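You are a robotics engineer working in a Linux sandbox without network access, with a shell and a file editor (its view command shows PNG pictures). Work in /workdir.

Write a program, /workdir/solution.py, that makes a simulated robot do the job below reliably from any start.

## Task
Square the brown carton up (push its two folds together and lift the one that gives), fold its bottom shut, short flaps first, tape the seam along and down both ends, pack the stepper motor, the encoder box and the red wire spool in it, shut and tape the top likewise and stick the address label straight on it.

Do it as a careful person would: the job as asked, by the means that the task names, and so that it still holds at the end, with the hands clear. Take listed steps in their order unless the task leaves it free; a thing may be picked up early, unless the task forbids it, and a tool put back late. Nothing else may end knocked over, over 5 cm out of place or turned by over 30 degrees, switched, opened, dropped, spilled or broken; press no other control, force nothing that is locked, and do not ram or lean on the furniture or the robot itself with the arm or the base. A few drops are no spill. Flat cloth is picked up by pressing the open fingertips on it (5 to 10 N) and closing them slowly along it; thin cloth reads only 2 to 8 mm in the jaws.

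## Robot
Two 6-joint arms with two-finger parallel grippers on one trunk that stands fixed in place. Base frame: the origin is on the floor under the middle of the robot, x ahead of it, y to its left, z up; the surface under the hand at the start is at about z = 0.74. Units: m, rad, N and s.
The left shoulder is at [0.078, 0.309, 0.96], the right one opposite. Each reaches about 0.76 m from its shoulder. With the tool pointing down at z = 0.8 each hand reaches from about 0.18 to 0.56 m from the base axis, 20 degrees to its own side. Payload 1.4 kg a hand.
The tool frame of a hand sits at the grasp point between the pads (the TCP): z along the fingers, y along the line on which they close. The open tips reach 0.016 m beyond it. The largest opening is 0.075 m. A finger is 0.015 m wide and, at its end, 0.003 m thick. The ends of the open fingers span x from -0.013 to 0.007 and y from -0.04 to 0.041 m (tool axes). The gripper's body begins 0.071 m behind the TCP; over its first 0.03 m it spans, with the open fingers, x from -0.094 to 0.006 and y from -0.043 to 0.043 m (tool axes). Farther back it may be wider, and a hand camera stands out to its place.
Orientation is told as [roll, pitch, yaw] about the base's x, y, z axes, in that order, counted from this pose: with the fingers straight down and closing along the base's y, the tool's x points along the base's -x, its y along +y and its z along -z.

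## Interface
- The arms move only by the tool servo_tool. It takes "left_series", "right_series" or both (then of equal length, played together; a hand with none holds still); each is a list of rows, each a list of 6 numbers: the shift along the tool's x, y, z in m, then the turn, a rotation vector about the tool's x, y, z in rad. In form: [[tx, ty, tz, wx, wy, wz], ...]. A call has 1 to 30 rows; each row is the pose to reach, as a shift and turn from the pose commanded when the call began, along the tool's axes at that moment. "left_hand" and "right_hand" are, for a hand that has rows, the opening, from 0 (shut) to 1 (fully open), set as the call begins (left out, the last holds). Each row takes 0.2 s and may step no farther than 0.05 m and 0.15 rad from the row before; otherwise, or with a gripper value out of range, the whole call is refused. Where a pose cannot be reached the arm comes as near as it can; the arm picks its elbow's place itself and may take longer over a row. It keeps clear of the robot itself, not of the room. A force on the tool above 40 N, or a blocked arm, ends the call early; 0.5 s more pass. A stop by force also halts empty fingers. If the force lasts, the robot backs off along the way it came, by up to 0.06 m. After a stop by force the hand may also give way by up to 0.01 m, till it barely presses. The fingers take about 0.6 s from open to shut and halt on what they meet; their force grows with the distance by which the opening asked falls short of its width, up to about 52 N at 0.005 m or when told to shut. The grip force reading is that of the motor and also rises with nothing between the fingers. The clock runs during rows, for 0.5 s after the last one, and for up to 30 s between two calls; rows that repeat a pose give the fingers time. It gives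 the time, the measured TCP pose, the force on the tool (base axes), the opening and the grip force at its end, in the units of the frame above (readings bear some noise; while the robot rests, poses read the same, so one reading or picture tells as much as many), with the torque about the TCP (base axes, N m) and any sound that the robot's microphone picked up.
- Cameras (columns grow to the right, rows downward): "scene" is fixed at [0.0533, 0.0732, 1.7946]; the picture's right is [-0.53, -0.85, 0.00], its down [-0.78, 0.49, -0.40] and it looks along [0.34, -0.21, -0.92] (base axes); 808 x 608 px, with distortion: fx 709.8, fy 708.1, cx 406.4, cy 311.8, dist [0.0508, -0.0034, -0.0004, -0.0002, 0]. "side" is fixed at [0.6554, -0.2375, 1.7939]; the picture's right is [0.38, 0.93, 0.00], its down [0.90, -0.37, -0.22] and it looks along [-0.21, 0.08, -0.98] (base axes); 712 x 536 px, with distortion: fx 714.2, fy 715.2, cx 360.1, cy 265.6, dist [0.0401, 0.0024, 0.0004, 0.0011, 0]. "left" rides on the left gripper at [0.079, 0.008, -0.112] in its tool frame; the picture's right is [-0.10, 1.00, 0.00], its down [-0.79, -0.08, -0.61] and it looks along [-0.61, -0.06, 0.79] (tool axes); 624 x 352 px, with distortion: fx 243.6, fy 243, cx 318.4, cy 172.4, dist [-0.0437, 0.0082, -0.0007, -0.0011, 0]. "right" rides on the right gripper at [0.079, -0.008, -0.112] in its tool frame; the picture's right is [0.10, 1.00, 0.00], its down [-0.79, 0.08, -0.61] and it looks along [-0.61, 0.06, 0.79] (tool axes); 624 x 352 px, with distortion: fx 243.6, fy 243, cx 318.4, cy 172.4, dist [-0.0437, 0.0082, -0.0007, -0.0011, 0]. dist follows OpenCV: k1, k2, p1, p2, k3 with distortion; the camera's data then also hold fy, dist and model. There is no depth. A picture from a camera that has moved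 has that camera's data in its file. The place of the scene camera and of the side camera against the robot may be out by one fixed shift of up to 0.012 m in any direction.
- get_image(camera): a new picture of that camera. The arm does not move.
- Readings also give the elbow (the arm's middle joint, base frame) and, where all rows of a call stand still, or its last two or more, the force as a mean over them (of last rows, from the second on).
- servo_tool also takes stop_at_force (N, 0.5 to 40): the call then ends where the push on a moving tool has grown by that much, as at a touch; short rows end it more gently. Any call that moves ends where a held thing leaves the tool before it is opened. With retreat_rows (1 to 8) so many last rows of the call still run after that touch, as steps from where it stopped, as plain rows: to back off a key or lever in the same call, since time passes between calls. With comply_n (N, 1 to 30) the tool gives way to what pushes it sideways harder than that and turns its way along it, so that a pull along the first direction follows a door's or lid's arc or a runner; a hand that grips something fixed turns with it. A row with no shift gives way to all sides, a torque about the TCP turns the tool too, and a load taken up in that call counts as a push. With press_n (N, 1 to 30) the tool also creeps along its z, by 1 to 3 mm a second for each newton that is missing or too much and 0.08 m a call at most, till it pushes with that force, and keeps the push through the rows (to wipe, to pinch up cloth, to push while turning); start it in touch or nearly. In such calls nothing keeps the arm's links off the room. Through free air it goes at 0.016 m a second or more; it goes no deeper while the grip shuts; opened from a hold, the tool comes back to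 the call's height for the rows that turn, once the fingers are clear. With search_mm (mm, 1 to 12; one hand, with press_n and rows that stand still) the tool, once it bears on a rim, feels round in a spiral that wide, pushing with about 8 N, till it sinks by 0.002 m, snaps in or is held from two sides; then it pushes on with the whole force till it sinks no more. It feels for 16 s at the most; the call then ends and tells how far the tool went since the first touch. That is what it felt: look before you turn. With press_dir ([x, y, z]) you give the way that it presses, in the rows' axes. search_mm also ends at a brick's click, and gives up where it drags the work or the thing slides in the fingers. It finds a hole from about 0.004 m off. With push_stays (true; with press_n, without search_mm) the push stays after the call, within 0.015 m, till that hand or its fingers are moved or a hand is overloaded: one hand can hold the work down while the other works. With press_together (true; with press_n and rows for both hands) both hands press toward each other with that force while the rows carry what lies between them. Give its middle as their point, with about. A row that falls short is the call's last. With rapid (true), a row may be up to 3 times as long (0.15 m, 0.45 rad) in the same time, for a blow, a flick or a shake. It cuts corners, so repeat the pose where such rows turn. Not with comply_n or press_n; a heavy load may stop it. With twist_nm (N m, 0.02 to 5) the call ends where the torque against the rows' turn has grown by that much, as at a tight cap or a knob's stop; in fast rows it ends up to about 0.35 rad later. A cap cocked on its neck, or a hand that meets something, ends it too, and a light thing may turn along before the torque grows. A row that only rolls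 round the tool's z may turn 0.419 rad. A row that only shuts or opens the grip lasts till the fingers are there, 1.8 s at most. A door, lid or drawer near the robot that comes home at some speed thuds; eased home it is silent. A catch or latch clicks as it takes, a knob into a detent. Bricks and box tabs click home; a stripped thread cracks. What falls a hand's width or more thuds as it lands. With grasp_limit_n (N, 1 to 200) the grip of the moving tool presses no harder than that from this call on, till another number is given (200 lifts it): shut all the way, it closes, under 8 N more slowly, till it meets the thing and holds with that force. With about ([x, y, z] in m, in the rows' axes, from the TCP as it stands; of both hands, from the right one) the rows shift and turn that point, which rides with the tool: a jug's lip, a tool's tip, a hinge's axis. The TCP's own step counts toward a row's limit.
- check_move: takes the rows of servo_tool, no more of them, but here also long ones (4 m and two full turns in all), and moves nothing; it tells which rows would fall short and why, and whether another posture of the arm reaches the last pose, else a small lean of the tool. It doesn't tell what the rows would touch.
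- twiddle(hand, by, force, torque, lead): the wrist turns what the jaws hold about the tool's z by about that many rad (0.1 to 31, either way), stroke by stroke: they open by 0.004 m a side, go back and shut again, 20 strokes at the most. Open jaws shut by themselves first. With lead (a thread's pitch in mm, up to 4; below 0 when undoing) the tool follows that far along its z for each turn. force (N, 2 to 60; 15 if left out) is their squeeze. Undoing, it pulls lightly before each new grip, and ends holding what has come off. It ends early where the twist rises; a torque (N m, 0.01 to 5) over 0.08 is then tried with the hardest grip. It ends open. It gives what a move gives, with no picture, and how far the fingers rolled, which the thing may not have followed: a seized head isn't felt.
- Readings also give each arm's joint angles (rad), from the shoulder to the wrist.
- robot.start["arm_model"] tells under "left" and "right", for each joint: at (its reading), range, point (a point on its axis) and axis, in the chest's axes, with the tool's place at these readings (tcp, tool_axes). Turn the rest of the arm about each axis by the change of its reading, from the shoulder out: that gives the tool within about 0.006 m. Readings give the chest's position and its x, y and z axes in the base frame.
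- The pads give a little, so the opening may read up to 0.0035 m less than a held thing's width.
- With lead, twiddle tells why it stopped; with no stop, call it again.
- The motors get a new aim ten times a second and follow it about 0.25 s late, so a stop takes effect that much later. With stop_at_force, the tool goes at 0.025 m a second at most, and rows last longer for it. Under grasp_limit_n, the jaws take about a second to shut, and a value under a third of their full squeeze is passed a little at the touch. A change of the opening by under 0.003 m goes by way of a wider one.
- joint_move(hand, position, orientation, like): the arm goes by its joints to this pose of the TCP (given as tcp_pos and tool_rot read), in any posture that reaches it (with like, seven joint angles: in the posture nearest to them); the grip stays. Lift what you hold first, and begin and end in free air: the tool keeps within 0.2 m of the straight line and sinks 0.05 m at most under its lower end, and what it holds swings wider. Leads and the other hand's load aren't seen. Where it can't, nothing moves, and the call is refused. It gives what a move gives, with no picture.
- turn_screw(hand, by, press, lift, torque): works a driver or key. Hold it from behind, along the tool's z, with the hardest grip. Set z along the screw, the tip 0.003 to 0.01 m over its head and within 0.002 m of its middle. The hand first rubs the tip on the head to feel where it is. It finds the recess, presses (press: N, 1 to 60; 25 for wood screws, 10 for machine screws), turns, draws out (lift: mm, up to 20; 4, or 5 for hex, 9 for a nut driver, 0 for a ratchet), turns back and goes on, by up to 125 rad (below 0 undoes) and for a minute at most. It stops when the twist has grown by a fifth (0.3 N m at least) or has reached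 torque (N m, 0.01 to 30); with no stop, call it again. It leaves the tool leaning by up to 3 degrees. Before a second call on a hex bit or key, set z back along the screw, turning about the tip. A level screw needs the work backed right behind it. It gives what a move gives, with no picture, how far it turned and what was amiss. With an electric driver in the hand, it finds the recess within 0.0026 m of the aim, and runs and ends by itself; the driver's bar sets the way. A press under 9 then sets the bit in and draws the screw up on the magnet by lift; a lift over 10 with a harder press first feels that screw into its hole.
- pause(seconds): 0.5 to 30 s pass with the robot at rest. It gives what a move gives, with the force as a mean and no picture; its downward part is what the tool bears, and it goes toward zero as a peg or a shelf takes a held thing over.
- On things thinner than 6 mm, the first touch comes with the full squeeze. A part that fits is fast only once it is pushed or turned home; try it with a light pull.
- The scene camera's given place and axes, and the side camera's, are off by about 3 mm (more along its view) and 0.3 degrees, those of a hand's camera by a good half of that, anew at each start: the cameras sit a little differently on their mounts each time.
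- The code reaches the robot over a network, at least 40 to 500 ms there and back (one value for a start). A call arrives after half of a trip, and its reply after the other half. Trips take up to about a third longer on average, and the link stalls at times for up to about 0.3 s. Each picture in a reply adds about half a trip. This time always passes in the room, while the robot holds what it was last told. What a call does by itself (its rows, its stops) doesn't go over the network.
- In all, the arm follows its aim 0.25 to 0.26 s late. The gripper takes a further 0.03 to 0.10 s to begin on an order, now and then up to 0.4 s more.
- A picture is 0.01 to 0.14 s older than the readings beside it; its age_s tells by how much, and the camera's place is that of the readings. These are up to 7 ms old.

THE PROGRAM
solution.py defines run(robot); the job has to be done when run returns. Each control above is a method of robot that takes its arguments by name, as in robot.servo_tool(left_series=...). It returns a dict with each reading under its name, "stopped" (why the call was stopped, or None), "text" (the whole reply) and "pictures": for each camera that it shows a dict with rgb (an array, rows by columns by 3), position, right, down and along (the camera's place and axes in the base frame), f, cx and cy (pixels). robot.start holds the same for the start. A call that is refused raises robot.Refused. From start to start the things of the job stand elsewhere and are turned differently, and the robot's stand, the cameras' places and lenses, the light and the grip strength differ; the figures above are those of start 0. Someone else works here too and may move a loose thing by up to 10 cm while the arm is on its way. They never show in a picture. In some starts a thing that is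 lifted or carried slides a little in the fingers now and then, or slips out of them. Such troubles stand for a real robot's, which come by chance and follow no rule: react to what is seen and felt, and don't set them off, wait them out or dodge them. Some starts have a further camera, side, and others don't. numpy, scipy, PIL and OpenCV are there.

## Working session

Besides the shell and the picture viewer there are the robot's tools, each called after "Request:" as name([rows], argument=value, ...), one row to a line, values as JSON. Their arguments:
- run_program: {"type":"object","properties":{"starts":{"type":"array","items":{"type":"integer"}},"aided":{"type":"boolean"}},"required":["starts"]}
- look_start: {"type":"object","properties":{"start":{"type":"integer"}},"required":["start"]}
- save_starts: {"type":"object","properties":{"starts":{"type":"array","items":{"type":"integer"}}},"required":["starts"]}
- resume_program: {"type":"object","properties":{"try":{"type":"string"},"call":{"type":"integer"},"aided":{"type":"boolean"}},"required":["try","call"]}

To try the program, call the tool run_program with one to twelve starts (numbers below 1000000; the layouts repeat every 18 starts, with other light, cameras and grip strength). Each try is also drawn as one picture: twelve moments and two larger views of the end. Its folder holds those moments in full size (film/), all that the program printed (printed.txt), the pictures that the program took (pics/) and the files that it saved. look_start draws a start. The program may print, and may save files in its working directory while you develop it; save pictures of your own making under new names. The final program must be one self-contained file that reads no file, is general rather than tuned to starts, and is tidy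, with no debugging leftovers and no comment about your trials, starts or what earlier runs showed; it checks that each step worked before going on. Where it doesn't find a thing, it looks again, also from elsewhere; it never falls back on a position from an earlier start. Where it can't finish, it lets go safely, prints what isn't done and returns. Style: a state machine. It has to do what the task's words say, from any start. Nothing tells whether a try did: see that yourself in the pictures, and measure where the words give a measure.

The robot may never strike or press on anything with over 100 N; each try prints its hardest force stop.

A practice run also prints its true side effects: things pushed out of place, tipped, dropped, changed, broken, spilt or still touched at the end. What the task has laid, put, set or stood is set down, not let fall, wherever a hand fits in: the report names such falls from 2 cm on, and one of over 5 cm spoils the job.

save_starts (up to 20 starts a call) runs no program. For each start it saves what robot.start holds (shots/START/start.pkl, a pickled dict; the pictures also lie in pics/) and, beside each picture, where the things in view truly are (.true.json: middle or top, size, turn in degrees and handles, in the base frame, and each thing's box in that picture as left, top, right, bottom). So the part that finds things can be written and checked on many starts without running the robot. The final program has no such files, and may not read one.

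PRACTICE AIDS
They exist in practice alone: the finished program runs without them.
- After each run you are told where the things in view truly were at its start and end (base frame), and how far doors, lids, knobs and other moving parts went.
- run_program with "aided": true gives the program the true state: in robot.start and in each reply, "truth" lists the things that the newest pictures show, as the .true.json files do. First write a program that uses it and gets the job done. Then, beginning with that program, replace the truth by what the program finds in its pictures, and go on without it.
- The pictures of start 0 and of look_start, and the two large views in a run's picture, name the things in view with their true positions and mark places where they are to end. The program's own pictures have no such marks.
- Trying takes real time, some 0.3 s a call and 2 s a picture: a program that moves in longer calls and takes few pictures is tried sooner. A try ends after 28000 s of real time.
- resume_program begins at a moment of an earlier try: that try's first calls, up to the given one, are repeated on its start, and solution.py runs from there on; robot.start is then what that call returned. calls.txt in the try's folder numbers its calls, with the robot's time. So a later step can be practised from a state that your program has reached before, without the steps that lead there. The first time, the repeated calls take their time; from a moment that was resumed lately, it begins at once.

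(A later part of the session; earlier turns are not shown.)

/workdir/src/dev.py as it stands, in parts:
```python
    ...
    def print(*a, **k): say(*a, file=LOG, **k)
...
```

Request:
run_program(starts=[251,252,253,254,255,256,257,258,259,260,261,262])

```text
start 251: the program ran to its end; ended at 1457 s after 649 calls; force stops 0; side effects: none; picture: runs/065_start251/film.png
truly, at the start (base frame, m): brown carton middle [0.433, -0.271, 0.742], turned -92.0 degrees; stepper motor middle [0.468, -0.033, 0.77], turned 161.0 degrees; brown carton inside top [0.393, -0.269, 0.823], turned -92.0 degrees; encoder box middle [0.378, -0.033, 0.762], turned 1.0 degrees; red wire spool middle [0.334, -0.102, 0.759], turned -92.0 degrees; address label middle [0.565, 0.02, 0.815], turned -101.0 degrees; brown carton front bottom flap middle [0.347, -0.268, 0.742], turned to 0.0 degrees (shut 90.0, open 0.0); brown carton left bottom flap middle [0.352, -0.238, 0.748], turned to 0.0 degrees (shut 90.0, open 0.0); brown carton back bottom flap middle [0.341, -0.427, 0.751], turned to 0.0 degrees (shut 90.0, open 0.0); brown carton left wall middle [0.434, -0.241, 0.748], turned to 2.0 degrees (shut 90.0, open 0.0); brown carton right bottom flap middle [0.344, -0.458, 0.745], turned to -0.0 degrees (shut 90.0, open 0.0); brown carton back wall middle [0.428, -0.43, 0.751], turned to 178.0 degrees (shut 90.0, open 0.0); brown carton right wall middle [0.426, -0.461, 0.745], turned to 2.0 degrees (shut 90.0, open 0.0); brown carton left top flap middle [0.516, -0.243, 0.748], turned to 0.0 degrees (shut 90.0, open 0.0); brown carton front top flap middle [0.519, -0.274, 0.742], turned to 0.0 degrees (shut 90.0, open 0.0); brown carton back top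 flap middle [0.514, -0.433, 0.751], turned to 0.0 degrees (shut 90.0, open 0.0)
truly, at the end (base frame, m): brown carton middle [0.494, -0.112, 0.787], turned -55.0 degrees; stepper motor middle [0.38, -0.097, 0.777], turned -64.0 degrees; brown carton inside top [0.427, -0.158, 0.748], turned -55.0 degrees; encoder box middle [0.455, -0.213, 0.77], turned -45.0 degrees; red wire spool middle [0.407, -0.152, 0.765], turned 16.0 degrees; address label middle [0.443, -0.115, 0.835], turned -147.0 degrees; red tape gun middle [0.455, -0.669, 0.769], turned 13.0 degrees; brown carton back wall middle [0.36, -0.206, 0.787], turned to 90.3 degrees (shut 90.0, open 0.0); brown carton back top flap middle [0.394, -0.182, 0.833], turned to 90.0 degrees (shut 90.0, open 0.0); brown carton right top flap middle [0.468, -0.217, 0.829], turned to 89.9 degrees (shut 90.0, open 0.0); brown carton right wall middle [0.491, -0.251, 0.787], turned to 89.7 degrees (shut 90.0, open 0.0); brown carton back bottom flap middle [0.394, -0.182, 0.742], turned to 90.0 degrees (shut 90.0, open 0.0); brown carton front top flap middle [0.461, -0.135, 0.833], turned to 90.2 degrees (shut 90.0, open 0.0); brown carton left top flap middle [0.387, -0.1, 0.829], turned to 89.9 degrees (shut 90.0, open 0.0)
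truly, parts that move: brown carton front bottom flap turns from 90 (shut) to 0 (open) degrees: 0 at the start, -1.1 to 90.3 on the way, 90 at the end; brown carton left bottom flap turns from 90 (shut) to 0 (open) degrees: 0 at the start, 0 to 127.8 on the way, 89.7 at the end; brown carton back bottom flap turns from 90 (shut) to 0 (open) degrees: 0 at the start, 0 to 90.3 on the way, 90 at the end; brown carton left wall turns from 90 (shut) to 0 (open) degrees: 2 at the start, 2 to 135 on the way, 89.7 at the end; brown carton right bottom flap turns from 90 (shut) to 0 (open) degrees: -0 at the start, -0 to 139.4 on the way, 89.7 at the end; brown carton back wall turns from 90 (shut) to 0 (open) degrees: 178 at the start, 45 to 178 on the way, 90.3 at the end; brown carton right wall turns from 90 (shut) to 0 (open) degrees: 2 at the start, 2 to 135 on the way, 89.7 at the end; brown carton left top flap turns from 90 (shut) to 0 (open) degrees: 0 at the start, -79.8 to 118 on the way, 89.9 at the end
fold_long: the near flap has not come down
pack: the stepper motor is no longer where it was seen

start 252: the program ran to its end; ended at 1036 s after 509 calls; force stops 1, the hardest at 40 N; side effects: none; picture: runs/065_start252/film.png
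truly, at the start (base frame, m): brown carton middle [0.403, -0.182, 0.742], turned -102.0 degrees; stepper motor middle [0.262, 0.188, 0.77], turned -16.0 degrees; brown carton inside top [0.364, -0.174, 0.823], turned -102.0 degrees; encoder box middle [0.319, 0.038, 0.762], turned -28.0 degrees; red wire spool middle [0.429, 0.018, 0.759], turned 152.0 degrees; address label middle [0.541, 0.103, 0.815], turned -97.0 degrees; brown carton left bottom flap middle [0.328, -0.135, 0.748], turned to 0.0 degrees (shut 90.0, open 0.0); brown carton front bottom flap middle [0.318, -0.164, 0.742], turned to 0.0 degrees (shut 90.0, open 0.0); brown carton left wall middle [0.409, -0.152, 0.748], turned to 2.0 degrees (shut 90.0, open 0.0); brown carton back bottom flap middle [0.286, -0.321, 0.751], turned to 0.0 degrees (shut 90.0, open 0.0); label feeder middle [0.576, 0.099, 0.777], turned -97.0 degrees; brown carton left top flap middle [0.49, -0.169, 0.748], turned to 0.0 degrees (shut 90.0, open 0.0); brown carton back wall middle [0.371, -0.338, 0.751], turned to 178.0 degrees (shut 90.0, open 0.0); brown carton front top flap middle [0.488, -0.199, 0.742], turned to 0.0 degrees (shut 90.0, open 0.0); brown carton back top flap middle [0.455, -0.356, 0.751], turned to 0.0 degrees (shut 90.0, open 0.0)
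truly, at the end (base frame, m): brown carton middle [0.508, -0.114, 0.787], turned -55.0 degrees; stepper motor middle [0.402, -0.1, 0.777], turned 24.0 degrees; brown carton inside top [0.441, -0.161, 0.748], turned -55.0 degrees; encoder box middle [0.485, -0.206, 0.77], turned -36.0 degrees; red wire spool middle [0.431, -0.143, 0.765], turned -70.0 degrees; address label middle [0.455, -0.121, 0.835], turned -146.0 degrees; red tape gun middle [0.451, -0.572, 0.769], turned 13.0 degrees; brown carton back wall middle [0.373, -0.208, 0.787], turned to 90.1 degrees (shut 90.0, open 0.0); brown carton back top flap middle [0.407, -0.184, 0.833], turned to 89.9 degrees (shut 90.0, open 0.0); brown carton right top flap middle [0.481, -0.219, 0.829], turned to 89.9 degrees (shut 90.0, open 0.0); brown carton right wall middle [0.504, -0.253, 0.787], turned to 89.9 degrees (shut 90.0, open 0.0); brown carton back bottom flap middle [0.407, -0.184, 0.742], turned to 90.0 degrees (shut 90.0, open 0.0); brown carton front top flap middle [0.475, -0.137, 0.833], turned to 90.2 degrees (shut 90.0, open 0.0); brown carton left top flap middle [0.4, -0.102, 0.829], turned to 89.9 degrees (shut 90.0, open 0.0)
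truly, parts that move: brown carton left bottom flap turns from 90 (shut) to 0 (open) degrees: 0 at the start, 0 to 127.5 on the way, 89.7 at the end; brown carton front bottom flap turns from 90 (shut) to 0 (open) degrees: 0 at the start, -1.5 to 90.3 on the way, 90 at the end; brown carton left wall turns from 90 (shut) to 0 (open) degrees: 2 at the start, 2 to 135 on the way, 89.9 at the end; brown carton back bottom flap turns from 90 (shut) to 0 (open) degrees: 0 at the start, -1.4 to 90.3 on the way, 90 at the end; brown carton left top flap turns from 90 (shut) to 0 (open) degrees: 0 at the start, -70.1 to 115.6 on the way, 89.9 at the end; brown carton back wall turns from 90 (shut) to 0 (open) degrees: 178 at the start, 45 to 178 on the way, 90.1 at the end; brown carton front top flap turns from 90 (shut) to 0 (open) degrees: 0 at the start, -2.5 to 90.3 on the way, 90.2 at the end; brown carton back top flap turns from 90 (shut) to 0 (open) degrees: 0 at the start, 0 to 90.3 on the way, 89.9 at the end
pack: the stepper motor is no longer where it was seen

start 253: the program ran to its end; ended at 1020 s after 526 calls; force stops 0; side effects: none; picture: runs/065_start253/film.png
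truly, at the start (base frame, m): brown carton middle [0.359, -0.122, 0.742], turned -81.0 degrees; stepper motor middle [0.3, 0.215, 0.77], turned -160.0 degrees; brown carton inside top [0.32, -0.128, 0.823], turned -81.0 degrees; encoder box middle [0.247, 0.125, 0.762], turned 59.0 degrees; red wire spool middle [0.359, 0.117, 0.759], turned -27.0 degrees; address label middle [0.51, 0.14, 0.815], turned -104.0 degrees; brown carton left bottom flap middle [0.273, -0.105, 0.748], turned to 0.0 degrees (shut 90.0, open 0.0); brown carton front bottom flap middle [0.274, -0.135, 0.742], turned to 0.0 degrees (shut 90.0, open 0.0); brown carton left wall middle [0.354, -0.092, 0.748], turned to 2.0 degrees (shut 90.0, open 0.0); brown carton back bottom flap middle [0.298, -0.293, 0.751], turned to 0.0 degrees (shut 90.0, open 0.0); brown carton left top flap middle [0.436, -0.08, 0.748], turned to 0.0 degrees (shut 90.0, open 0.0); brown carton back wall middle [0.383, -0.28, 0.751], turned to 178.0 degrees (shut 90.0, open 0.0); brown carton front top flap middle [0.444, -0.109, 0.742], turned to 0.0 degrees (shut 90.0, open 0.0); brown carton right bottom flap middle [0.307, -0.323, 0.745], turned to -0.0 degrees (shut 90.0, open 0.0); brown carton right wall middle [0.388, -0.31, 0.745], turned to 2.0 degrees (shut 90.0, open 0.0); label feeder middle [0.545, 0.131, 0.777], turned -104.0 degrees
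truly, at the end (base frame, m): brown carton middle [0.457, -0.115, 0.787], turned -60.0 degrees; stepper motor middle [0.339, -0.094, 0.777], turned -153.0 degrees; brown carton inside top [0.386, -0.156, 0.748], turned -60.0 degrees; encoder box middle [0.413, -0.217, 0.77], turned -51.0 degrees; red wire spool middle [0.374, -0.137, 0.766], turned -69.0 degrees; address label middle [0.402, -0.117, 0.835], turned -154.0 degrees; red tape gun middle [0.402, -0.517, 0.769], turned 13.0 degrees; brown carton right top flap middle [0.422, -0.222, 0.829], turned to 89.9 degrees (shut 90.0, open 0.0); brown carton right wall middle [0.443, -0.256, 0.787], turned to 87.6 degrees (shut 90.0, open 0.0); brown carton back wall middle [0.318, -0.203, 0.787], turned to 92.4 degrees (shut 90.0, open 0.0); brown carton back top flap middle [0.353, -0.182, 0.833], turned to 90.0 degrees (shut 90.0, open 0.0); brown carton back bottom flap middle [0.353, -0.182, 0.742], turned to 90.0 degrees (shut 90.0, open 0.0); brown carton front top flap middle [0.422, -0.136, 0.833], turned to 90.2 degrees (shut 90.0, open 0.0); brown carton left top flap middle [0.353, -0.096, 0.829], turned to 89.9 degrees (shut 90.0, open 0.0)
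truly, parts that move: brown carton left bottom flap turns from 90 (shut) to 0 (open) degrees: 0 at the start, 0 to 127.4 on the way, 89.7 at the end; brown carton front bottom flap turns from 90 (shut) to 0 (open) degrees: 0 at the start, 0 to 90.3 on the way, 90 at the end; brown carton left wall turns from 90 (shut) to 0 (open) degrees: 2 at the start, 2 to 135 on the way, 87.6 at the end; brown carton back bottom flap turns from 90 (shut) to 0 (open) degrees: 0 at the start, 0 to 90.3 on the way, 90 at the end; brown carton left top flap turns from 90 (shut) to 0 (open) degrees: 0 at the start, -72 to 118.9 on the way, 89.9 at the end; brown carton back wall turns from 90 (shut) to 0 (open) degrees: 178 at the start, 45 to 178 on the way, 92.4 at the end; brown carton front top flap turns from 90 (shut) to 0 (open) degrees: 0 at the start, -2.5 to 90.3 on the way, 90.2 at the end; brown carton right bottom flap turns from 90 (shut) to 0 (open) degrees: -0 at the start, -0 to 144 on the way, 89.7 at the end
square_up: a hand has come down on something
pack: the stepper motor is no longer where it was seen
pack: the red wire spool is no longer where it was seen

start 254: the program ran to its end; ended at 905 s after 479 calls; force stops 0; side effects: none; picture: runs/065_start254/film.png
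truly, at the start (base frame, m): brown carton middle [0.335, -0.204, 0.742], turned -84.0 degrees; stepper motor middle [0.481, 0.156, 0.77], turned -58.0 degrees; brown carton inside top [0.296, -0.208, 0.823], turned -84.0 degrees; encoder box middle [0.371, 0.098, 0.762], turned -42.0 degrees; red wire spool middle [0.31, -0.034, 0.759], turned -121.0 degrees; address label middle [0.55, 0.029, 0.815], turned -95.0 degrees; brown carton left wall middle [0.332, -0.174, 0.748], turned to 2.0 degrees (shut 90.0, open 0.0); brown carton left bottom flap middle [0.25, -0.183, 0.748], turned to 0.0 degrees (shut 90.0, open 0.0); brown carton front bottom flap middle [0.249, -0.213, 0.742], turned to 0.0 degrees (shut 90.0, open 0.0); brown carton left top flap middle [0.414, -0.165, 0.748], turned to 0.0 degrees (shut 90.0, open 0.0); brown carton front top flap middle [0.421, -0.194, 0.742], turned to 0.0 degrees (shut 90.0, open 0.0); brown carton back wall middle [0.353, -0.363, 0.751], turned to 178.0 degrees (shut 90.0, open 0.0); brown carton back bottom flap middle [0.267, -0.372, 0.751], turned to 0.0 degrees (shut 90.0, open 0.0); brown carton back top flap middle [0.439, -0.353, 0.751], turned to 0.0 degrees (shut 90.0, open 0.0); brown carton right wall middle [0.356, -0.393, 0.745], turned to 2.0 degrees (shut 90.0, open 0.0); brown carton right bottom flap middle [0.274, -0.402, 0.745], turned to -0.0 degrees (shut 90.0, open 0.0)
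truly, at the end (base frame, m): brown carton middle [0.494, -0.11, 0.787], turned -56.0 degrees; stepper motor middle [0.386, -0.099, 0.777], turned 21.0 degrees; encoder box middle [0.454, -0.219, 0.77], turned -46.0 degrees; red wire spool middle [0.423, -0.151, 0.764], turned -56.0 degrees; address label middle [0.444, -0.117, 0.835], turned -146.0 degrees; red tape gun middle [0.447, -0.568, 0.769], turned 15.0 degrees; brown carton back wall middle [0.363, -0.208, 0.787], turned to 92.4 degrees (shut 90.0, open 0.0); brown carton back top flap middle [0.396, -0.185, 0.833], turned to 89.9 degrees (shut 90.0, open 0.0); brown carton right top flap middle [0.467, -0.219, 0.829], turned to 89.9 degrees (shut 90.0, open 0.0); brown carton right wall middle [0.491, -0.251, 0.787], turned to 87.6 degrees (shut 90.0, open 0.0); brown carton back bottom flap middle [0.396, -0.185, 0.742], turned to 90.0 degrees (shut 90.0, open 0.0); brown carton right bottom flap middle [0.467, -0.219, 0.745], turned to 89.7 degrees (shut 90.0, open 0.0); brown carton front top flap middle [0.46, -0.133, 0.833], turned to 90.2 degrees (shut 90.0, open 0.0); brown carton left top flap middle [0.39, -0.099, 0.829], turned to 89.9 degrees (shut 90.0, open 0.0)
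truly, parts that move: brown carton left wall turns from 90 (shut) to 0 (open) degrees: 2 at the start, 2 to 135 on the way, 87.6 at the end; brown carton left bottom flap turns from 90 (shut) to 0 (open) degrees: 0 at the start, 0 to 130.5 on the way, 89.7 at the end; brown carton front bottom flap turns from 90 (shut) to 0 (open) degrees: 0 at the start, 0 to 90.3 on the way, 90 at the end; brown carton left top flap turns from 90 (shut) to 0 (open) degrees: 0 at the start, -71.5 to 116.2 on the way, 89.9 at the end; brown carton front top flap turns from 90 (shut) to 0 (open) degrees: 0 at the start, -2.6 to 90.3 on the way, 90.2 at the end; brown carton back wall turns from 90 (shut) to 0 (open) degrees: 178 at the start, 45 to 178 on the way, 92.4 at the end; brown carton back bottom flap turns from 90 (shut) to 0 (open) degrees: 0 at the start, 0 to 90.3 on the way, 90 at the end; brown carton back top flap turns from 90 (shut) to 0 (open) degrees: 0 at the start, -0.9 to 90.3 on the way, 89.9 at the end

start 255: the program ran to its end; ended at 991 s after 470 calls; force stops 0; side effects: none; picture: runs/065_start255/film.png
truly, at the start (base frame, m): brown carton middle [0.387, -0.095, 0.742], turned -64.0 degrees; stepper motor middle [0.44, 0.177, 0.77], turned -176.0 degrees; brown carton inside top [0.351, -0.113, 0.823], turned -64.0 degrees; encoder box middle [0.278, 0.196, 0.762], turned -15.0 degrees; red wire spool middle [0.344, 0.103, 0.759], turned -45.0 degrees; address label middle [0.588, 0.142, 0.815], turned -115.0 degrees; brown carton left bottom flap middle [0.299, -0.105, 0.748], turned to 0.0 degrees (shut 90.0, open 0.0); brown carton front bottom flap middle [0.309, -0.133, 0.742], turned to 0.0 degrees (shut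 90.0, open 0.0); brown carton left wall middle [0.373, -0.068, 0.748], turned to 2.0 degrees (shut 90.0, open 0.0); brown carton back bottom flap middle [0.38, -0.277, 0.751], turned to 0.0 degrees (shut 90.0, open 0.0); brown carton left top flap middle [0.447, -0.032, 0.748], turned to 0.0 degrees (shut 90.0, open 0.0); brown carton back wall middle [0.458, -0.238, 0.751], turned to 178.0 degrees (shut 90.0, open 0.0); brown carton front top flap middle [0.464, -0.057, 0.742], turned to 0.0 degrees (shut 90.0, open 0.0); brown carton right bottom flap middle [0.397, -0.302, 0.745], turned to -0.0 degrees (shut 90.0, open 0.0); brown carton right wall middle [0.471, -0.266, 0.745], turned to 2.0 degrees (shut 90.0, open 0.0); brown carton back top flap middle [0.535, -0.2, 0.751], turned to 0.0 degrees (shut 90.0, open 0.0)
truly, at the end (base frame, m): brown carton middle [0.495, -0.119, 0.787], turned -60.0 degrees; stepper motor middle [0.385, -0.095, 0.777], turned -154.0 degrees; brown carton inside top [0.425, -0.16, 0.748], turned -60.0 degrees; encoder box middle [0.441, -0.213, 0.77], turned 123.0 degrees; red wire spool middle [0.419, -0.15, 0.765], turned 73.0 degrees; address label middle [0.446, -0.125, 0.835], turned -150.0 degrees; red tape gun middle [0.451, -0.515, 0.769], turned 17.0 degrees; brown carton back wall middle [0.358, -0.207, 0.787], turned to 92.4 degrees (shut 90.0, open 0.0); brown carton back top flap middle [0.393, -0.187, 0.833], turned to 89.9 degrees (shut 90.0, open 0.0); brown carton right top flap middle [0.461, -0.225, 0.829], turned to 89.9 degrees (shut 90.0, open 0.0); brown carton right wall middle [0.483, -0.259, 0.787], turned to 87.6 degrees (shut 90.0, open 0.0); brown carton back bottom flap middle [0.393, -0.187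, 0.742], turned to 90.0 degrees (shut 90.0, open 0.0); brown carton front top flap middle [0.46, -0.139, 0.833], turned to 90.2 degrees (shut 90.0, open 0.0); brown carton left top flap middle [0.392, -0.101, 0.829], turned to 89.9 degrees (shut 90.0, open 0.0)
truly, parts that move: brown carton left bottom flap turns from 90 (shut) to 0 (open) degrees: 0 at the start, 0 to 131.8 on the way, 89.7 at the end; brown carton front bottom flap turns from 90 (shut) to 0 (open) degrees: 0 at the start, 0 to 90.3 on the way, 90 at the end; brown carton left wall turns from 90 (shut) to 0 (open) degrees: 2 at the start, 2 to 135 on the way, 87.6 at the end; brown carton back bottom flap turns from 90 (shut) to 0 (open) degrees: 0 at the start, 0 to 90.3 on the way, 90 at the end; brown carton left top flap turns from 90 (shut) to 0 (open) degrees: 0 at the start, -79.1 to 118.5 on the way, 89.9 at the end; brown carton back wall turns from 90 (shut) to 0 (open) degrees: 178 at the start, 45 to 178 on the way, 92.4 at the end; brown carton front top flap turns from 90 (shut) to 0 (open) degrees: 0 at the start, -2.7 to 90.3 on the way, 90.2 at the end; brown carton right bottom flap turns from 90 (shut) to 0 (open) degrees: -0 at the start, -0 to 142 on the way, 89.7 at the end

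start 256: the program ran to its end; ended at 954 s after 485 calls; force stops 0; side effects: none; picture: runs/065_start256/film.png
truly, at the start (base frame, m): brown carton middle [0.503, -0.123, 0.742], turned -71.0 degrees; stepper motor middle [0.682, -0.049, 0.77], turned -71.0 degrees; brown carton inside top [0.466, -0.136, 0.823], turned -71.0 degrees; encoder box middle [0.506, 0.149, 0.762], turned 149.0 degrees; red wire spool middle [0.405, 0.047, 0.759], turned 105.0 degrees; address label middle [0.664, 0.167, 0.815], turned -70.0 degrees; brown carton left bottom flap middle [0.416, -0.121, 0.748], turned to 0.0 degrees (shut 90.0, open 0.0); brown carton front bottom flap middle [0.422, -0.151, 0.742], turned to 0.0 degrees (shut 90.0, open 0.0); brown carton back bottom flap middle [0.475, -0.302, 0.751], turned to 0.0 degrees (shut 90.0, open 0.0); brown carton left wall middle [0.493, -0.094, 0.748], turned to 2.0 degrees (shut 90.0, open 0.0); brown carton right bottom flap middle [0.489, -0.329, 0.745], turned to -0.0 degrees (shut 90.0, open 0.0); brown carton back wall middle [0.556, -0.273, 0.751], turned to 178.0 degrees (shut 90.0, open 0.0); brown carton right wall middle [0.566, -0.302, 0.745], turned to 2.0 degrees (shut 90.0, open 0.0); brown carton left top flap middle [0.571, -0.067, 0.748], turned to 0.0 degrees (shut 90.0, open 0.0); brown carton front top flap middle [0.585, -0.094, 0.742], turned to 0.0 degrees (shut 90.0, open 0.0); brown carton back top flap middle [0.638, -0.245, 0.751], turned to 0.0 degrees (shut 90.0, open 0.0)
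truly, at the end (base frame, m): brown carton middle [0.498, -0.108, 0.787], turned -55.0 degrees; stepper motor middle [0.39, -0.095, 0.777], turned 25.0 degrees; brown carton inside top [0.431, -0.155, 0.748], turned -55.0 degrees; encoder box middle [0.466, -0.218, 0.77], turned 135.0 degrees; red wire spool middle [0.429, -0.151, 0.764], turned -106.0 degrees; address label middle [0.449, -0.114, 0.835], turned -145.0 degrees; brown carton back wall middle [0.368, -0.207, 0.787], turned to 92.4 degrees (shut 90.0, open 0.0); red tape gun middle [0.546, -0.514, 0.769], turned 28.0 degrees; brown carton back top flap middle [0.402, -0.184, 0.833], turned to 90.0 degrees (shut 90.0, open 0.0); brown carton right top flap middle [0.473, -0.217, 0.829], turned to 90.0 degrees (shut 90.0, open 0.0); brown carton right wall middle [0.497, -0.249, 0.787], turned to 87.6 degrees (shut 90.0, open 0.0); brown carton back bottom flap middle [0.402, -0.184, 0.742], turned to 90.0 degrees (shut 90.0, open 0.0); brown carton front top flap middle [0.465, -0.131, 0.833], turned to 90.2 degrees (shut 90.0, open 0.0)
truly, parts that move: brown carton left bottom flap turns from 90 (shut) to 0 (open) degrees: 0 at the start, 0 to 131.6 on the way, 89.7 at the end; brown carton front bottom flap turns from 90 (shut) to 0 (open) degrees: 0 at the start, 0 to 90.3 on the way, 90 at the end; brown carton back bottom flap turns from 90 (shut) to 0 (open) degrees: 0 at the start, -1.1 to 90.3 on the way, 90 at the end; brown carton left wall turns from 90 (shut) to 0 (open) degrees: 2 at the start, 2 to 135 on the way, 87.6 at the end; brown carton right bottom flap turns from 90 (shut) to 0 (open) degrees: -0 at the start, -0 to 138.4 on the way, 89.7 at the end; brown carton back wall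 turns from 90 (shut) to 0 (open) degrees: 178 at the start, 45 to 178 on the way, 92.4 at the end; brown carton right wall turns from 90 (shut) to 0 (open) degrees: 2 at the start, 2 to 135 on the way, 87.6 at the end; brown carton left top flap turns from 90 (shut) to 0 (open) degrees: 0 at the start, -77.2 to 117.9 on the way, 90 at the end

start 257: the program ran to its end; ended at 1070 s after 484 calls; force stops 0; side effects: none; picture: runs/065_start257/film.png
truly, at the start (base frame, m): brown carton middle [0.48, -0.173, 0.742], turned -96.0 degrees; stepper motor middle [0.556, 0.174, 0.77], turned -166.0 degrees; brown carton inside top [0.441, -0.169, 0.823], turned -96.0 degrees; encoder box middle [0.445, 0.126, 0.762], turned -138.0 degrees; red wire spool middle [0.588, 0.006, 0.759], turned -85.0 degrees; address label middle [0.7, 0.055, 0.815], turned -89.0 degrees; brown carton back bottom flap middle [0.377, -0.323, 0.751], turned to 0.0 degrees (shut 90.0, open 0.0); brown carton front bottom flap middle [0.394, -0.164, 0.742], turned to 0.0 degrees (shut 90.0, open 0.0); brown carton right bottom flap middle [0.377, -0.353, 0.745], turned to -0.0 degrees (shut 90.0, open 0.0); brown carton left bottom flap middle [0.401, -0.134, 0.748], turned to 0.0 degrees (shut 90.0, open 0.0); brown carton back wall middle [0.463, -0.332, 0.751], turned to 178.0 degrees (shut 90.0, open 0.0); brown carton right wall middle [0.459, -0.362, 0.745], turned to 2.0 degrees (shut 90.0, open 0.0); brown carton left wall middle [0.483, -0.143, 0.748], turned to 2.0 degrees (shut 90.0, open 0.0); brown carton back top flap middle [0.548, -0.342, 0.751], turned to 0.0 degrees (shut 90.0, open 0.0); brown carton right top flap middle [0.541, -0.371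, 0.745], turned to -0.0 degrees (shut 90.0, open 0.0); brown carton front top flap middle [0.566, -0.183, 0.742], turned to 0.0 degrees (shut 90.0, open 0.0)
truly, at the end (base frame, m): brown carton middle [0.502, -0.109, 0.787], turned -57.0 degrees; stepper motor middle [0.397, -0.093, 0.777], turned -68.0 degrees; brown carton inside top [0.433, -0.154, 0.748], turned -57.0 degrees; encoder box middle [0.458, -0.216, 0.77], turned 134.0 degrees; red wire spool middle [0.428, -0.146, 0.765], turned -6.0 degrees; address label middle [0.448, -0.115, 0.835], turned -146.0 degrees; brown carton back wall middle [0.369, -0.205, 0.787], turned to 92.4 degrees (shut 90.0, open 0.0); brown carton back top flap middle [0.403, -0.182, 0.833], turned to 90.0 degrees (shut 90.0, open 0.0); brown carton right top flap middle [0.473, -0.217, 0.829], turned to 90.0 degrees (shut 90.0, open 0.0); red tape gun middle [0.552, -0.569, 0.769], turned 22.0 degrees; brown carton right wall middle [0.497, -0.25, 0.787], turned to 87.6 degrees (shut 90.0, open 0.0); brown carton back bottom flap middle [0.403, -0.182, 0.742], turned to 90.0 degrees (shut 90.0, open 0.0); brown carton front top flap middle [0.468, -0.131, 0.833], turned to 90.2 degrees (shut 90.0, open 0.0); brown carton left top flap middle [0.397, -0.097, 0.829], turned to 90.0 degrees (shut 90.0, open 0.0)
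truly, parts that move: brown carton back bottom flap turns from 90 (shut) to 0 (open) degrees: 0 at the start, 0 to 90.3 on the way, 90 at the end; brown carton front bottom flap turns from 90 (shut) to 0 (open) degrees: 0 at the start, 0 to 90.3 on the way, 90 at the end; brown carton right bottom flap turns from 90 (shut) to 0 (open) degrees: -0 at the start, -0 to 139 on the way, 89.7 at the end; brown carton left bottom flap turns from 90 (shut) to 0 (open) degrees: 0 at the start, 0 to 128.9 on the way, 89.7 at the end; brown carton back wall turns from 90 (shut) to 0 (open) degrees: 178 at the start, 45 to 178 on the way, 92.4 at the end; brown carton right wall turns from 90 (shut) to 0 (open) degrees: 2 at the start, 2 to 135 on the way, 87.6 at the end; brown carton left wall turns from 90 (shut) to 0 (open) degrees: 2 at the start, 2 to 135 on the way, 87.6 at the end; brown carton back top flap turns from 90 (shut) to 0 (open) degrees: 0 at the start, -0.6 to 90.3 on the way, 90 at the end
pack: the stepper motor is no longer where it was seen

start 258: the program ran to its end; ended at 1202 s after 595 calls; force stops 1, the hardest at 40 N; side effects: none; picture: runs/065_start258/film.png
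truly, at the start (base frame, m): brown carton middle [0.468, -0.158, 0.742], turned -98.0 degrees; stepper motor middle [0.332, 0.115, 0.77], turned 41.0 degrees; brown carton inside top [0.429, -0.152, 0.823], turned -98.0 degrees; encoder box middle [0.535, 0.058, 0.762], turned -140.0 degrees; red wire spool middle [0.627, -0.021, 0.759], turned -4.0 degrees; address label middle [0.625, 0.092, 0.815], turned -88.0 degrees; brown carton back bottom flap middle [0.361, -0.304, 0.751], turned to 0.0 degrees (shut 90.0, open 0.0); brown carton front bottom flap middle [0.382, -0.146, 0.742], turned to 0.0 degrees (shut 90.0, open 0.0); brown carton left bottom flap middle [0.39, -0.117, 0.748], turned to 0.0 degrees (shut 90.0, open 0.0); brown carton back wall middle [0.446, -0.316, 0.751], turned to 178.0 degrees (shut 90.0, open 0.0); brown carton left wall middle [0.472, -0.128, 0.748], turned to 2.0 degrees (shut 90.0, open 0.0); brown carton back top flap middle [0.532, -0.328, 0.751], turned to 0.0 degrees (shut 90.0, open 0.0); brown carton front top flap middle [0.554, -0.169, 0.742], turned to 0.0 degrees (shut 90.0, open 0.0); brown carton left top flap middle [0.554, -0.139, 0.748], turned to 0.0 degrees (shut 90.0, open 0.0); label feeder middle [0.66, 0.093, 0.777], turned -88.0 degrees; red tape gun middle [0.494, -0.561, 0.769], turned 10.0 degrees
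truly, at the end (base frame, m): brown carton middle [0.496, -0.106, 0.787], turned -55.0 degrees; stepper motor middle [0.392, -0.093, 0.777], turned 114.0 degrees; brown carton inside top [0.428, -0.152, 0.748], turned -55.0 degrees; encoder box middle [0.457, -0.213, 0.77], turned 135.0 degrees; red wire spool middle [0.409, -0.143, 0.765], turned -18.0 degrees; address label middle [0.445, -0.109, 0.835], turned -145.0 degrees; red tape gun middle [0.504, -0.563, 0.769], turned 20.0 degrees; brown carton back wall middle [0.361, -0.199, 0.787], turned to 90.1 degrees (shut 90.0, open 0.0); brown carton back top flap middle [0.394, -0.176, 0.833], turned to 90.0 degrees (shut 90.0, open 0.0); brown carton right top flap middle [0.469, -0.211, 0.829], turned to 89.9 degrees (shut 90.0, open 0.0); brown carton right wall middle [0.492, -0.245, 0.787], turned to 89.9 degrees (shut 90.0, open 0.0); brown carton back bottom flap middle [0.394, -0.176, 0.742], turned to 90.0 degrees (shut 90.0, open 0.0); brown carton front top flap middle [0.462, -0.129, 0.833], turned to 90.2 degrees (shut 90.0, open 0.0)
truly, parts that move: brown carton back bottom flap turns from 90 (shut) to 0 (open) degrees: 0 at the start, -0.6 to 90.3 on the way, 90 at the end; brown carton front bottom flap turns from 90 (shut) to 0 (open) degrees: 0 at the start, -0.7 to 90.3 on the way, 90 at the end; brown carton left bottom flap turns from 90 (shut) to 0 (open) degrees: 0 at the start, 0 to 131.6 on the way, 89.7 at the end; brown carton back wall turns from 90 (shut) to 0 (open) degrees: 178 at the start, 45 to 178 on the way, 90.1 at the end; brown carton left wall turns from 90 (shut) to 0 (open) degrees: 2 at the start, 2 to 135 on the way, 89.9 at the end; brown carton back top flap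 turns from 90 (shut) to 0 (open) degrees: 0 at the start, -0.4 to 90.3 on the way, 90 at the end; brown carton front top flap turns from 90 (shut) to 0 (open) degrees: 0 at the start, -3.7 to 90.3 on the way, 90.2 at the end; brown carton left top flap turns from 90 (shut) to 0 (open) degrees: 0 at the start, -74.6 to 114.4 on the way, 89.9 at the end
pack: the encoder box was not gripped
pack: a move ended early: stopped in row 5 (right hand): the held thing left the tool; the commanded pose is now the measured one
take_label: the label was not gripped

start 259: the program ran to its end; ended at 1126 s after 565 calls; force stops 1, the hardest at 40 N; side effects: none; picture: runs/065_start259/film.png
truly, at the start (base frame, m): brown carton middle [0.463, -0.17, 0.742], turned -53.0 degrees; stepper motor middle [0.362, 0.009, 0.77], turned -91.0 degrees; brown carton inside top [0.431, -0.194, 0.823], turned -53.0 degrees; encoder box middle [0.448, 0.041, 0.762], turned 127.0 degrees; red wire spool middle [0.569, 0.056, 0.759], turned -63.0 degrees; address label middle [0.615, -0.08, 0.815], turned -86.0 degrees; brown carton left bottom flap middle [0.379, -0.196, 0.748], turned to 0.0 degrees (shut 90.0, open 0.0); brown carton front bottom flap middle [0.394, -0.222, 0.742], turned to 0.0 degrees (shut 90.0, open 0.0); brown carton left wall middle [0.445, -0.146, 0.748], turned to 2.0 degrees (shut 90.0, open 0.0); brown carton back bottom flap middle [0.49, -0.35, 0.751], turned to 0.0 degrees (shut 90.0, open 0.0); brown carton right bottom flap middle [0.511, -0.372, 0.745], turned to -0.0 degrees (shut 90.0, open 0.0); brown carton left top flap middle [0.511, -0.097, 0.748], turned to 0.0 degrees (shut 90.0, open 0.0); brown carton back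 wall middle [0.559, -0.298, 0.751], turned to 178.0 degrees (shut 90.0, open 0.0); brown carton front top flap middle [0.532, -0.118, 0.742], turned to 0.0 degrees (shut 90.0, open 0.0); brown carton back top flap middle [0.628, -0.246, 0.751], turned to 0.0 degrees (shut 90.0, open 0.0); label feeder middle [0.65, -0.078, 0.777], turned -86.0 degrees
truly, at the end (base frame, m): brown carton middle [0.472, -0.192, 0.787], turned -56.0 degrees; stepper motor middle [0.356, -0.183, 0.777], turned 126.0 degrees; brown carton inside top [0.404, -0.237, 0.748], turned -56.0 degrees; encoder box middle [0.431, -0.294, 0.77], turned -46.0 degrees; red wire spool middle [0.401, -0.23, 0.764], turned -22.0 degrees; address label middle [0.423, -0.195, 0.835], turned -148.0 degrees; brown carton back top flap middle [0.37, -0.261, 0.833], turned to 90.0 degrees (shut 90.0, open 0.0); brown carton back wall middle [0.337, -0.283, 0.787], turned to 90.4 degrees (shut 90.0, open 0.0); brown carton right top flap middle [0.444, -0.297, 0.829], turned to 89.9 degrees (shut 90.0, open 0.0); brown carton right wall middle [0.466, -0.331, 0.787], turned to 89.6 degrees (shut 90.0, open 0.0); red tape gun middle [0.496, -0.619, 0.769], turned 17.0 degrees; brown carton back bottom flap middle [0.37, -0.261, 0.742], turned to 90.0 degrees (shut 90.0, open 0.0); brown carton front top flap middle [0.439, -0.214, 0.833], turned to 90.2 degrees (shut 90.0, open 0.0); brown carton left top flap middle [0.365, -0.178, 0.829], turned to 89.9 degrees (shut 90.0, open 0.0); brown carton left wall middle [0.343, -0.144, 0.787], turned to 89.6 degrees (shut 90.0, open 0.0); brown carton left bottom flap middle [0.365, -0.178, 0.745], turned to 89.7 degrees (shut 90.0, open 0.0)
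truly, parts that move: brown carton left bottom flap turns from 90 (shut) to 0 (open) degrees: 0 at the start, 0 to 129.5 on the way, 89.7 at the end; brown carton front bottom flap turns from 90 (shut) to 0 (open) degrees: 0 at the start, 0 to 90.3 on the way, 90 at the end; brown carton left wall turns from 90 (shut) to 0 (open) degrees: 2 at the start, 2 to 135 on the way, 89.6 at the end; brown carton back bottom flap turns from 90 (shut) to 0 (open) degrees: 0 at the start, 0 to 90.3 on the way, 90 at the end; brown carton right bottom flap turns from 90 (shut) to 0 (open) degrees: -0 at the start, -0.1 to 139.6 on the way, 89.7 at the end; brown carton left top flap turns from 90 (shut) to 0 (open) degrees: 0 at the start, -75.8 to 115.9 on the way, 89.9 at the end; brown carton back wall turns from 90 (shut) to 0 (open) degrees: 178 at the start, 45 to 178 on the way, 90.4 at the end; brown carton front top flap turns from 90 (shut) to 0 (open) degrees: 0 at the start, -1.7 to 90.3 on the way, 90.2 at the end

start 260: the program ran to its end; ended at 1148 s after 572 calls; force stops 1, the hardest at 40 N; side effects: none; picture: runs/065_start260/film.png
truly, at the start (base frame, m): brown carton middle [0.511, -0.137, 0.742], turned -70.0 degrees; stepper motor middle [0.525, 0.07, 0.77], turned 166.0 degrees; brown carton inside top [0.474, -0.15, 0.823], turned -70.0 degrees; encoder box middle [0.482, 0.178, 0.762], turned -6.0 degrees; red wire spool middle [0.599, 0.172, 0.759], turned -170.0 degrees; address label middle [0.703, 0.131, 0.815], turned -113.0 degrees; brown carton left bottom flap middle [0.424, -0.136, 0.748], turned to 0.0 degrees (shut 90.0, open 0.0); brown carton front bottom flap middle [0.43, -0.166, 0.742], turned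 to 0.0 degrees (shut 90.0, open 0.0); brown carton left wall middle [0.501, -0.108, 0.748], turned to 2.0 degrees (shut 90.0, open 0.0); brown carton back bottom flap middle [0.484, -0.316, 0.751], turned to 0.0 degrees (shut 90.0, open 0.0); brown carton left top flap middle [0.579, -0.08, 0.748], turned to 0.0 degrees (shut 90.0, open 0.0); brown carton front top flap middle [0.593, -0.107, 0.742], turned to 0.0 degrees (shut 90.0, open 0.0); brown carton right bottom flap middle [0.498, -0.343, 0.745], turned to -0.0 degrees (shut 90.0, open 0.0); brown carton back wall middle [0.566, -0.287, 0.751], turned to 178.0 degrees (shut 90.0, open 0.0); brown carton right wall middle [0.576, -0.316, 0.745], turned to 2.0 degrees (shut 90.0, open 0.0); brown carton back top flap middle [0.647, -0.258, 0.751], turned to 0.0 degrees (shut 90.0, open 0.0)
truly, at the end (base frame, m): brown carton middle [0.524, -0.104, 0.787], turned -51.0 degrees; stepper motor middle [0.407, -0.094, 0.777], turned 27.0 degrees; brown carton inside top [0.46, -0.155, 0.748], turned -51.0 degrees; encoder box middle [0.502, -0.201, 0.77], turned -31.0 degrees; red wire spool middle [0.443, -0.138, 0.765], turned 19.0 degrees; address label middle [0.47, -0.109, 0.835], turned -141.0 degrees; brown carton back wall middle [0.394, -0.203, 0.787], turned to 88.3 degrees (shut 90.0, open 0.0); brown carton back top flap middle [0.425, -0.177, 0.833], turned to 89.9 degrees (shut 90.0, open 0.0); brown carton right top flap middle [0.505, -0.208, 0.829], turned to 89.8 degrees (shut 90.0, open 0.0); red tape gun middle [0.595, -0.514, 0.769], turned 31.0 degrees; brown carton right wall middle [0.529, -0.24, 0.787], turned to 91.7 degrees (shut 90.0, open 0.0); brown carton back bottom flap middle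 [0.425, -0.178, 0.742], turned to 90.0 degrees (shut 90.0, open 0.0)
truly, parts that move: brown carton left bottom flap turns from 90 (shut) to 0 (open) degrees: 0 at the start, 0 to 129.4 on the way, 89.7 at the end; brown carton front bottom flap turns from 90 (shut) to 0 (open) degrees: 0 at the start, -1.5 to 90.3 on the way, 90 at the end; brown carton left wall turns from 90 (shut) to 0 (open) degrees: 2 at the start, 2 to 135 on the way, 91.7 at the end; brown carton back bottom flap turns from 90 (shut) to 0 (open) degrees: 0 at the start, -1.5 to 90.3 on the way, 90 at the end; brown carton left top flap turns from 90 (shut) to 0 (open) degrees: 0 at the start, -79.1 to 117.9 on the way, 89.8 at the end; brown carton front top flap turns from 90 (shut) to 0 (open) degrees: 0 at the start, -3.4 to 90.3 on the way, 90.1 at the end; brown carton right bottom flap turns from 90 (shut) to 0 (open) degrees: -0 at the start, -0 to 138 on the way, 89.7 at the end; brown carton back wall turns from 90 (shut) to 0 (open) degrees: 178 at the start, 45 to 178 on the way, 88.3 at the end
pack: the red wire spool is no longer where it was seen
pack: the red wire spool is no longer where it was seen

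start 261: the program ran to its end; ended at 913 s after 487 calls; force stops 0; side effects: none; picture: runs/065_start261/film.png
truly, at the start (base frame, m): brown carton middle [0.445, -0.132, 0.742], turned -93.0 degrees; stepper motor middle [0.292, 0.22, 0.77], turned 103.0 degrees; brown carton inside top [0.405, -0.13, 0.823], turned -93.0 degrees; encoder box middle [0.417, 0.087, 0.762], turned -56.0 degrees; red wire spool middle [0.306, 0.139, 0.759], turned -20.0 degrees; address label middle [0.563, 0.11, 0.815], turned -90.0 degrees; brown carton left bottom flap middle [0.364, -0.098, 0.748], turned to 0.0 degrees (shut 90.0, open 0.0); brown carton front bottom flap middle [0.358, -0.128, 0.742], turned to 0.0 degrees (shut 90.0, open 0.0); brown carton left wall middle [0.446, -0.102, 0.748], turned to 2.0 degrees (shut 90.0, open 0.0); brown carton back bottom flap middle [0.351, -0.288, 0.751], turned to 0.0 degrees (shut 90.0, open 0.0); brown carton right bottom flap middle [0.353, -0.318, 0.745], turned to -0.0 degrees (shut 90.0, open 0.0); brown carton back wall middle [0.437, -0.292, 0.751], turned to 178.0 degrees (shut 90.0, open 0.0); brown carton left top flap middle [0.528, -0.106, 0.748], turned to 0.0 degrees (shut 90.0, open 0.0); label feeder middle [0.599, 0.111, 0.777], turned -90.0 degrees; brown carton front top flap middle [0.531, -0.136, 0.742], turned to 0.0 degrees (shut 90.0, open 0.0); brown carton right wall middle [0.436, -0.322, 0.745], turned to 2.0 degrees (shut 90.0, open 0.0)
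truly, at the end (base frame, m): brown carton middle [0.501, -0.107, 0.787], turned -54.0 degrees; stepper motor middle [0.397, -0.1, 0.777], turned 118.0 degrees; brown carton inside top [0.434, -0.154, 0.748], turned -54.0 degrees; encoder box middle [0.471, -0.214, 0.77], turned -45.0 degrees; red wire spool middle [0.432, -0.148, 0.764], turned -90.0 degrees; address label middle [0.454, -0.111, 0.835], turned -144.0 degrees; red tape gun middle [0.451, -0.518, 0.769], turned 17.0 degrees; brown carton back wall middle [0.371, -0.207, 0.787], turned to 92.4 degrees (shut 90.0, open 0.0); brown carton back top flap middle [0.405, -0.184, 0.833], turned to 90.0 degrees (shut 90.0, open 0.0); brown carton right top flap middle [0.476, -0.216, 0.829], turned to 90.0 degrees (shut 90.0, open 0.0); brown carton right wall middle [0.501, -0.248, 0.787], turned to 87.6 degrees (shut 90.0, open 0.0); brown carton back bottom flap middle [0.405, -0.184, 0.742], turned to 90.0 degrees (shut 90.0, open 0.0); brown carton front top flap middle [0.468, -0.13, 0.833], turned to 90.2 degrees (shut 90.0, open 0.0); brown carton left top flap middle [0.396, -0.098, 0.829], turned to 90.0 degrees (shut 90.0, open 0.0)
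truly, parts that move: brown carton left bottom flap turns from 90 (shut) to 0 (open) degrees: 0 at the start, 0 to 128.4 on the way, 89.7 at the end; brown carton front bottom flap turns from 90 (shut) to 0 (open) degrees: 0 at the start, 0 to 90.3 on the way, 90 at the end; brown carton left wall turns from 90 (shut) to 0 (open) degrees: 2 at the start, 2 to 135 on the way, 87.6 at the end; brown carton back bottom flap turns from 90 (shut) to 0 (open) degrees: 0 at the start, 0 to 90.3 on the way, 90 at the end; brown carton right bottom flap turns from 90 (shut) to 0 (open) degrees: -0 at the start, -0 to 139.2 on the way, 89.7 at the end; brown carton back wall turns from 90 (shut) to 0 (open) degrees: 178 at the start, 45 to 178 on the way, 92.4 at the end; brown carton left top flap turns from 90 (shut) to 0 (open) degrees: 0 at the start, -70.4 to 114.2 on the way, 90 at the end; brown carton front top flap turns from 90 (shut) to 0 (open) degrees: 0 at the start, -2.9 to 90.3 on the way, 90.2 at the end
make_room: the red wire spool was not gripped

start 262: the program ran to its end; ended at 1097 s after 481 calls; force stops 0; side effects: none; picture: runs/065_start262/film.png
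truly, at the start (base frame, m): brown carton middle [0.45, -0.11, 0.742], turned -90.0 degrees; stepper motor middle [0.615, 0.005, 0.77], turned -65.0 degrees; brown carton inside top [0.41, -0.11, 0.823], turned -90.0 degrees; encoder box middle [0.308, 0.22, 0.762], turned 65.0 degrees; red wire spool middle [0.505, 0.165, 0.759], turned 92.0 degrees; address label middle [0.576, 0.145, 0.815], turned -90.0 degrees; brown carton back bottom flap middle [0.364, -0.27, 0.751], turned to 0.0 degrees (shut 90.0, open 0.0); brown carton front bottom flap middle [0.364, -0.11, 0.742], turned to 0.0 degrees (shut 90.0, open 0.0); brown carton left bottom flap middle [0.368, -0.08, 0.748], turned to 0.0 degrees (shut 90.0, open 0.0); brown carton right bottom flap middle [0.368, -0.3, 0.745], turned to -0.0 degrees (shut 90.0, open 0.0); brown carton back wall middle [0.45, -0.27, 0.751], turned to 178.0 degrees (shut 90.0, open 0.0); brown carton left wall middle [0.45, -0.08, 0.748], turned to 2.0 degrees (shut 90.0, open 0.0); brown carton right wall middle [0.45, -0.3, 0.745], turned to 2.0 degrees (shut 90.0, open 0.0); brown carton back top flap middle [0.536, -0.27, 0.751], turned to 0.0 degrees (shut 90.0, open 0.0); brown carton front top flap middle [0.536, -0.11, 0.742], turned to 0.0 degrees (shut 90.0, open 0.0); brown carton left top flap middle [0.532, -0.08, 0.748], turned to 0.0 degrees (shut 90.0, open 0.0)
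truly, at the end (base frame, m): brown carton middle [0.497, -0.106, 0.787], turned -54.0 degrees; stepper motor middle [0.397, -0.09, 0.777], turned 26.0 degrees; brown carton inside top [0.431, -0.154, 0.748], turned -54.0 degrees; encoder box middle [0.481, -0.202, 0.77], turned -32.0 degrees; red wire spool middle [0.421, -0.146, 0.765], turned 144.0 degrees; address label middle [0.447, -0.119, 0.835], turned -145.0 degrees; red tape gun middle [0.498, -0.517, 0.769], turned 23.0 degrees; brown carton back wall middle [0.369, -0.208, 0.787], turned to 92.4 degrees (shut 90.0, open 0.0); brown carton back top flap middle [0.401, -0.184, 0.833], turned to 89.9 degrees (shut 90.0, open 0.0); brown carton right top flap middle [0.473, -0.215, 0.829], turned to 89.9 degrees (shut 90.0, open 0.0); brown carton right wall middle [0.499, -0.247, 0.787], turned to 87.6 degrees (shut 90.0, open 0.0); brown carton back bottom flap middle [0.401, -0.184, 0.742], turned to 90.0 degrees (shut 90.0, open 0.0); brown carton front top flap middle [0.464, -0.13, 0.833], turned to 90.2 degrees (shut 90.0, open 0.0); brown carton left top flap middle [0.392, -0.098, 0.829], turned to 89.9 degrees (shut 90.0, open 0.0)
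truly, parts that move: brown carton back bottom flap turns from 90 (shut) to 0 (open) degrees: 0 at the start, 0 to 90.3 on the way, 90 at the end; brown carton front bottom flap turns from 90 (shut) to 0 (open) degrees: 0 at the start, 0 to 90.3 on the way, 90 at the end; brown carton left bottom flap turns from 90 (shut) to 0 (open) degrees: 0 at the start, 0 to 130.4 on the way, 89.7 at the end; brown carton right bottom flap turns from 90 (shut) to 0 (open) degrees: -0 at the start, -0 to 139.4 on the way, 89.7 at the end; brown carton back wall turns from 90 (shut) to 0 (open) degrees: 178 at the start, 45 to 178 on the way, 92.4 at the end; brown carton left wall turns from 90 (shut) to 0 (open) degrees: 2 at the start, 2 to 135 on the way, 87.6 at the end; brown carton right wall turns from 90 (shut) to 0 (open) degrees: 2 at the start, 2 to 135 on the way, 87.6 at the end; brown carton back top flap turns from 90 (shut) to 0 (open) degrees: 0 at the start, 0 to 90.3 on the way, 89.9 at the end
```

```bash
cd /workdir; cat > tools/tapes.py <<'E'
import cv2,sys,numpy as np,glob
run=sys.argv[1]; ims=[]
for s in sys.argv[3:]:
    fs=sorted(glob.glob('runs/%s_start%s/pics/*.png'%(run,s))); n=[int(f.split('/')[-1][:3]) for f in fs]
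    ks=[k for k in range(1,len(fs)) if n[k]-n[k-1]>=36 and 'left' in fs[k-1] and 'left' in fs[k] and n[k]>150]
    print(s,[(n[k-1],n[k]) for k in ks])
    for k in ks:
        for f in fs[k:k+2]:
            i=cv2.imread(f)[:250,130:510].astype(np.float32); i=np.uint8(np.clip(i*125/i.mean(),0,255))
            ims.append(cv2.putText(i.copy(),s+' '+f.split('/')[-1][:5],(5,20),0,.6,(0,255,255),2))
ims+=[ims[0]*0]*(-len(ims)%4)
cv2.imwrite('v/%s.png'%sys.argv[2],np.vstack([np.hstack(ims[i:i+4]) for i in range(0,len(ims),4)]))
E
python3 tools/tapes.py 065 a 251 252 253 254 255 256; python3 tools/tapes.py 065 b 257 258 259 260 261 262; tail -3 /tmp/sim7.txt /tmp/sim15.txt | cut -c1-200
```

```text
251 [(349, 392), (561, 602), (615, 656)]
252 [(234, 277), (466, 509)]
253 [(223, 267), (483, 526)]
254 [(220, 264), (434, 477)]
255 [(188, 234), (424, 468)]
256 [(208, 253), (441, 483)]
257 [(189, 235), (443, 485)]
258 [(222, 267), (538, 580)]
259 [(273, 317), (508, 550)]
260 [(207, 251), (265, 308), (530, 572)]
261 [(227, 272), (441, 485)]
262 [(215, 260), (439, 482)]tail: option used in invalid context -- 3
```

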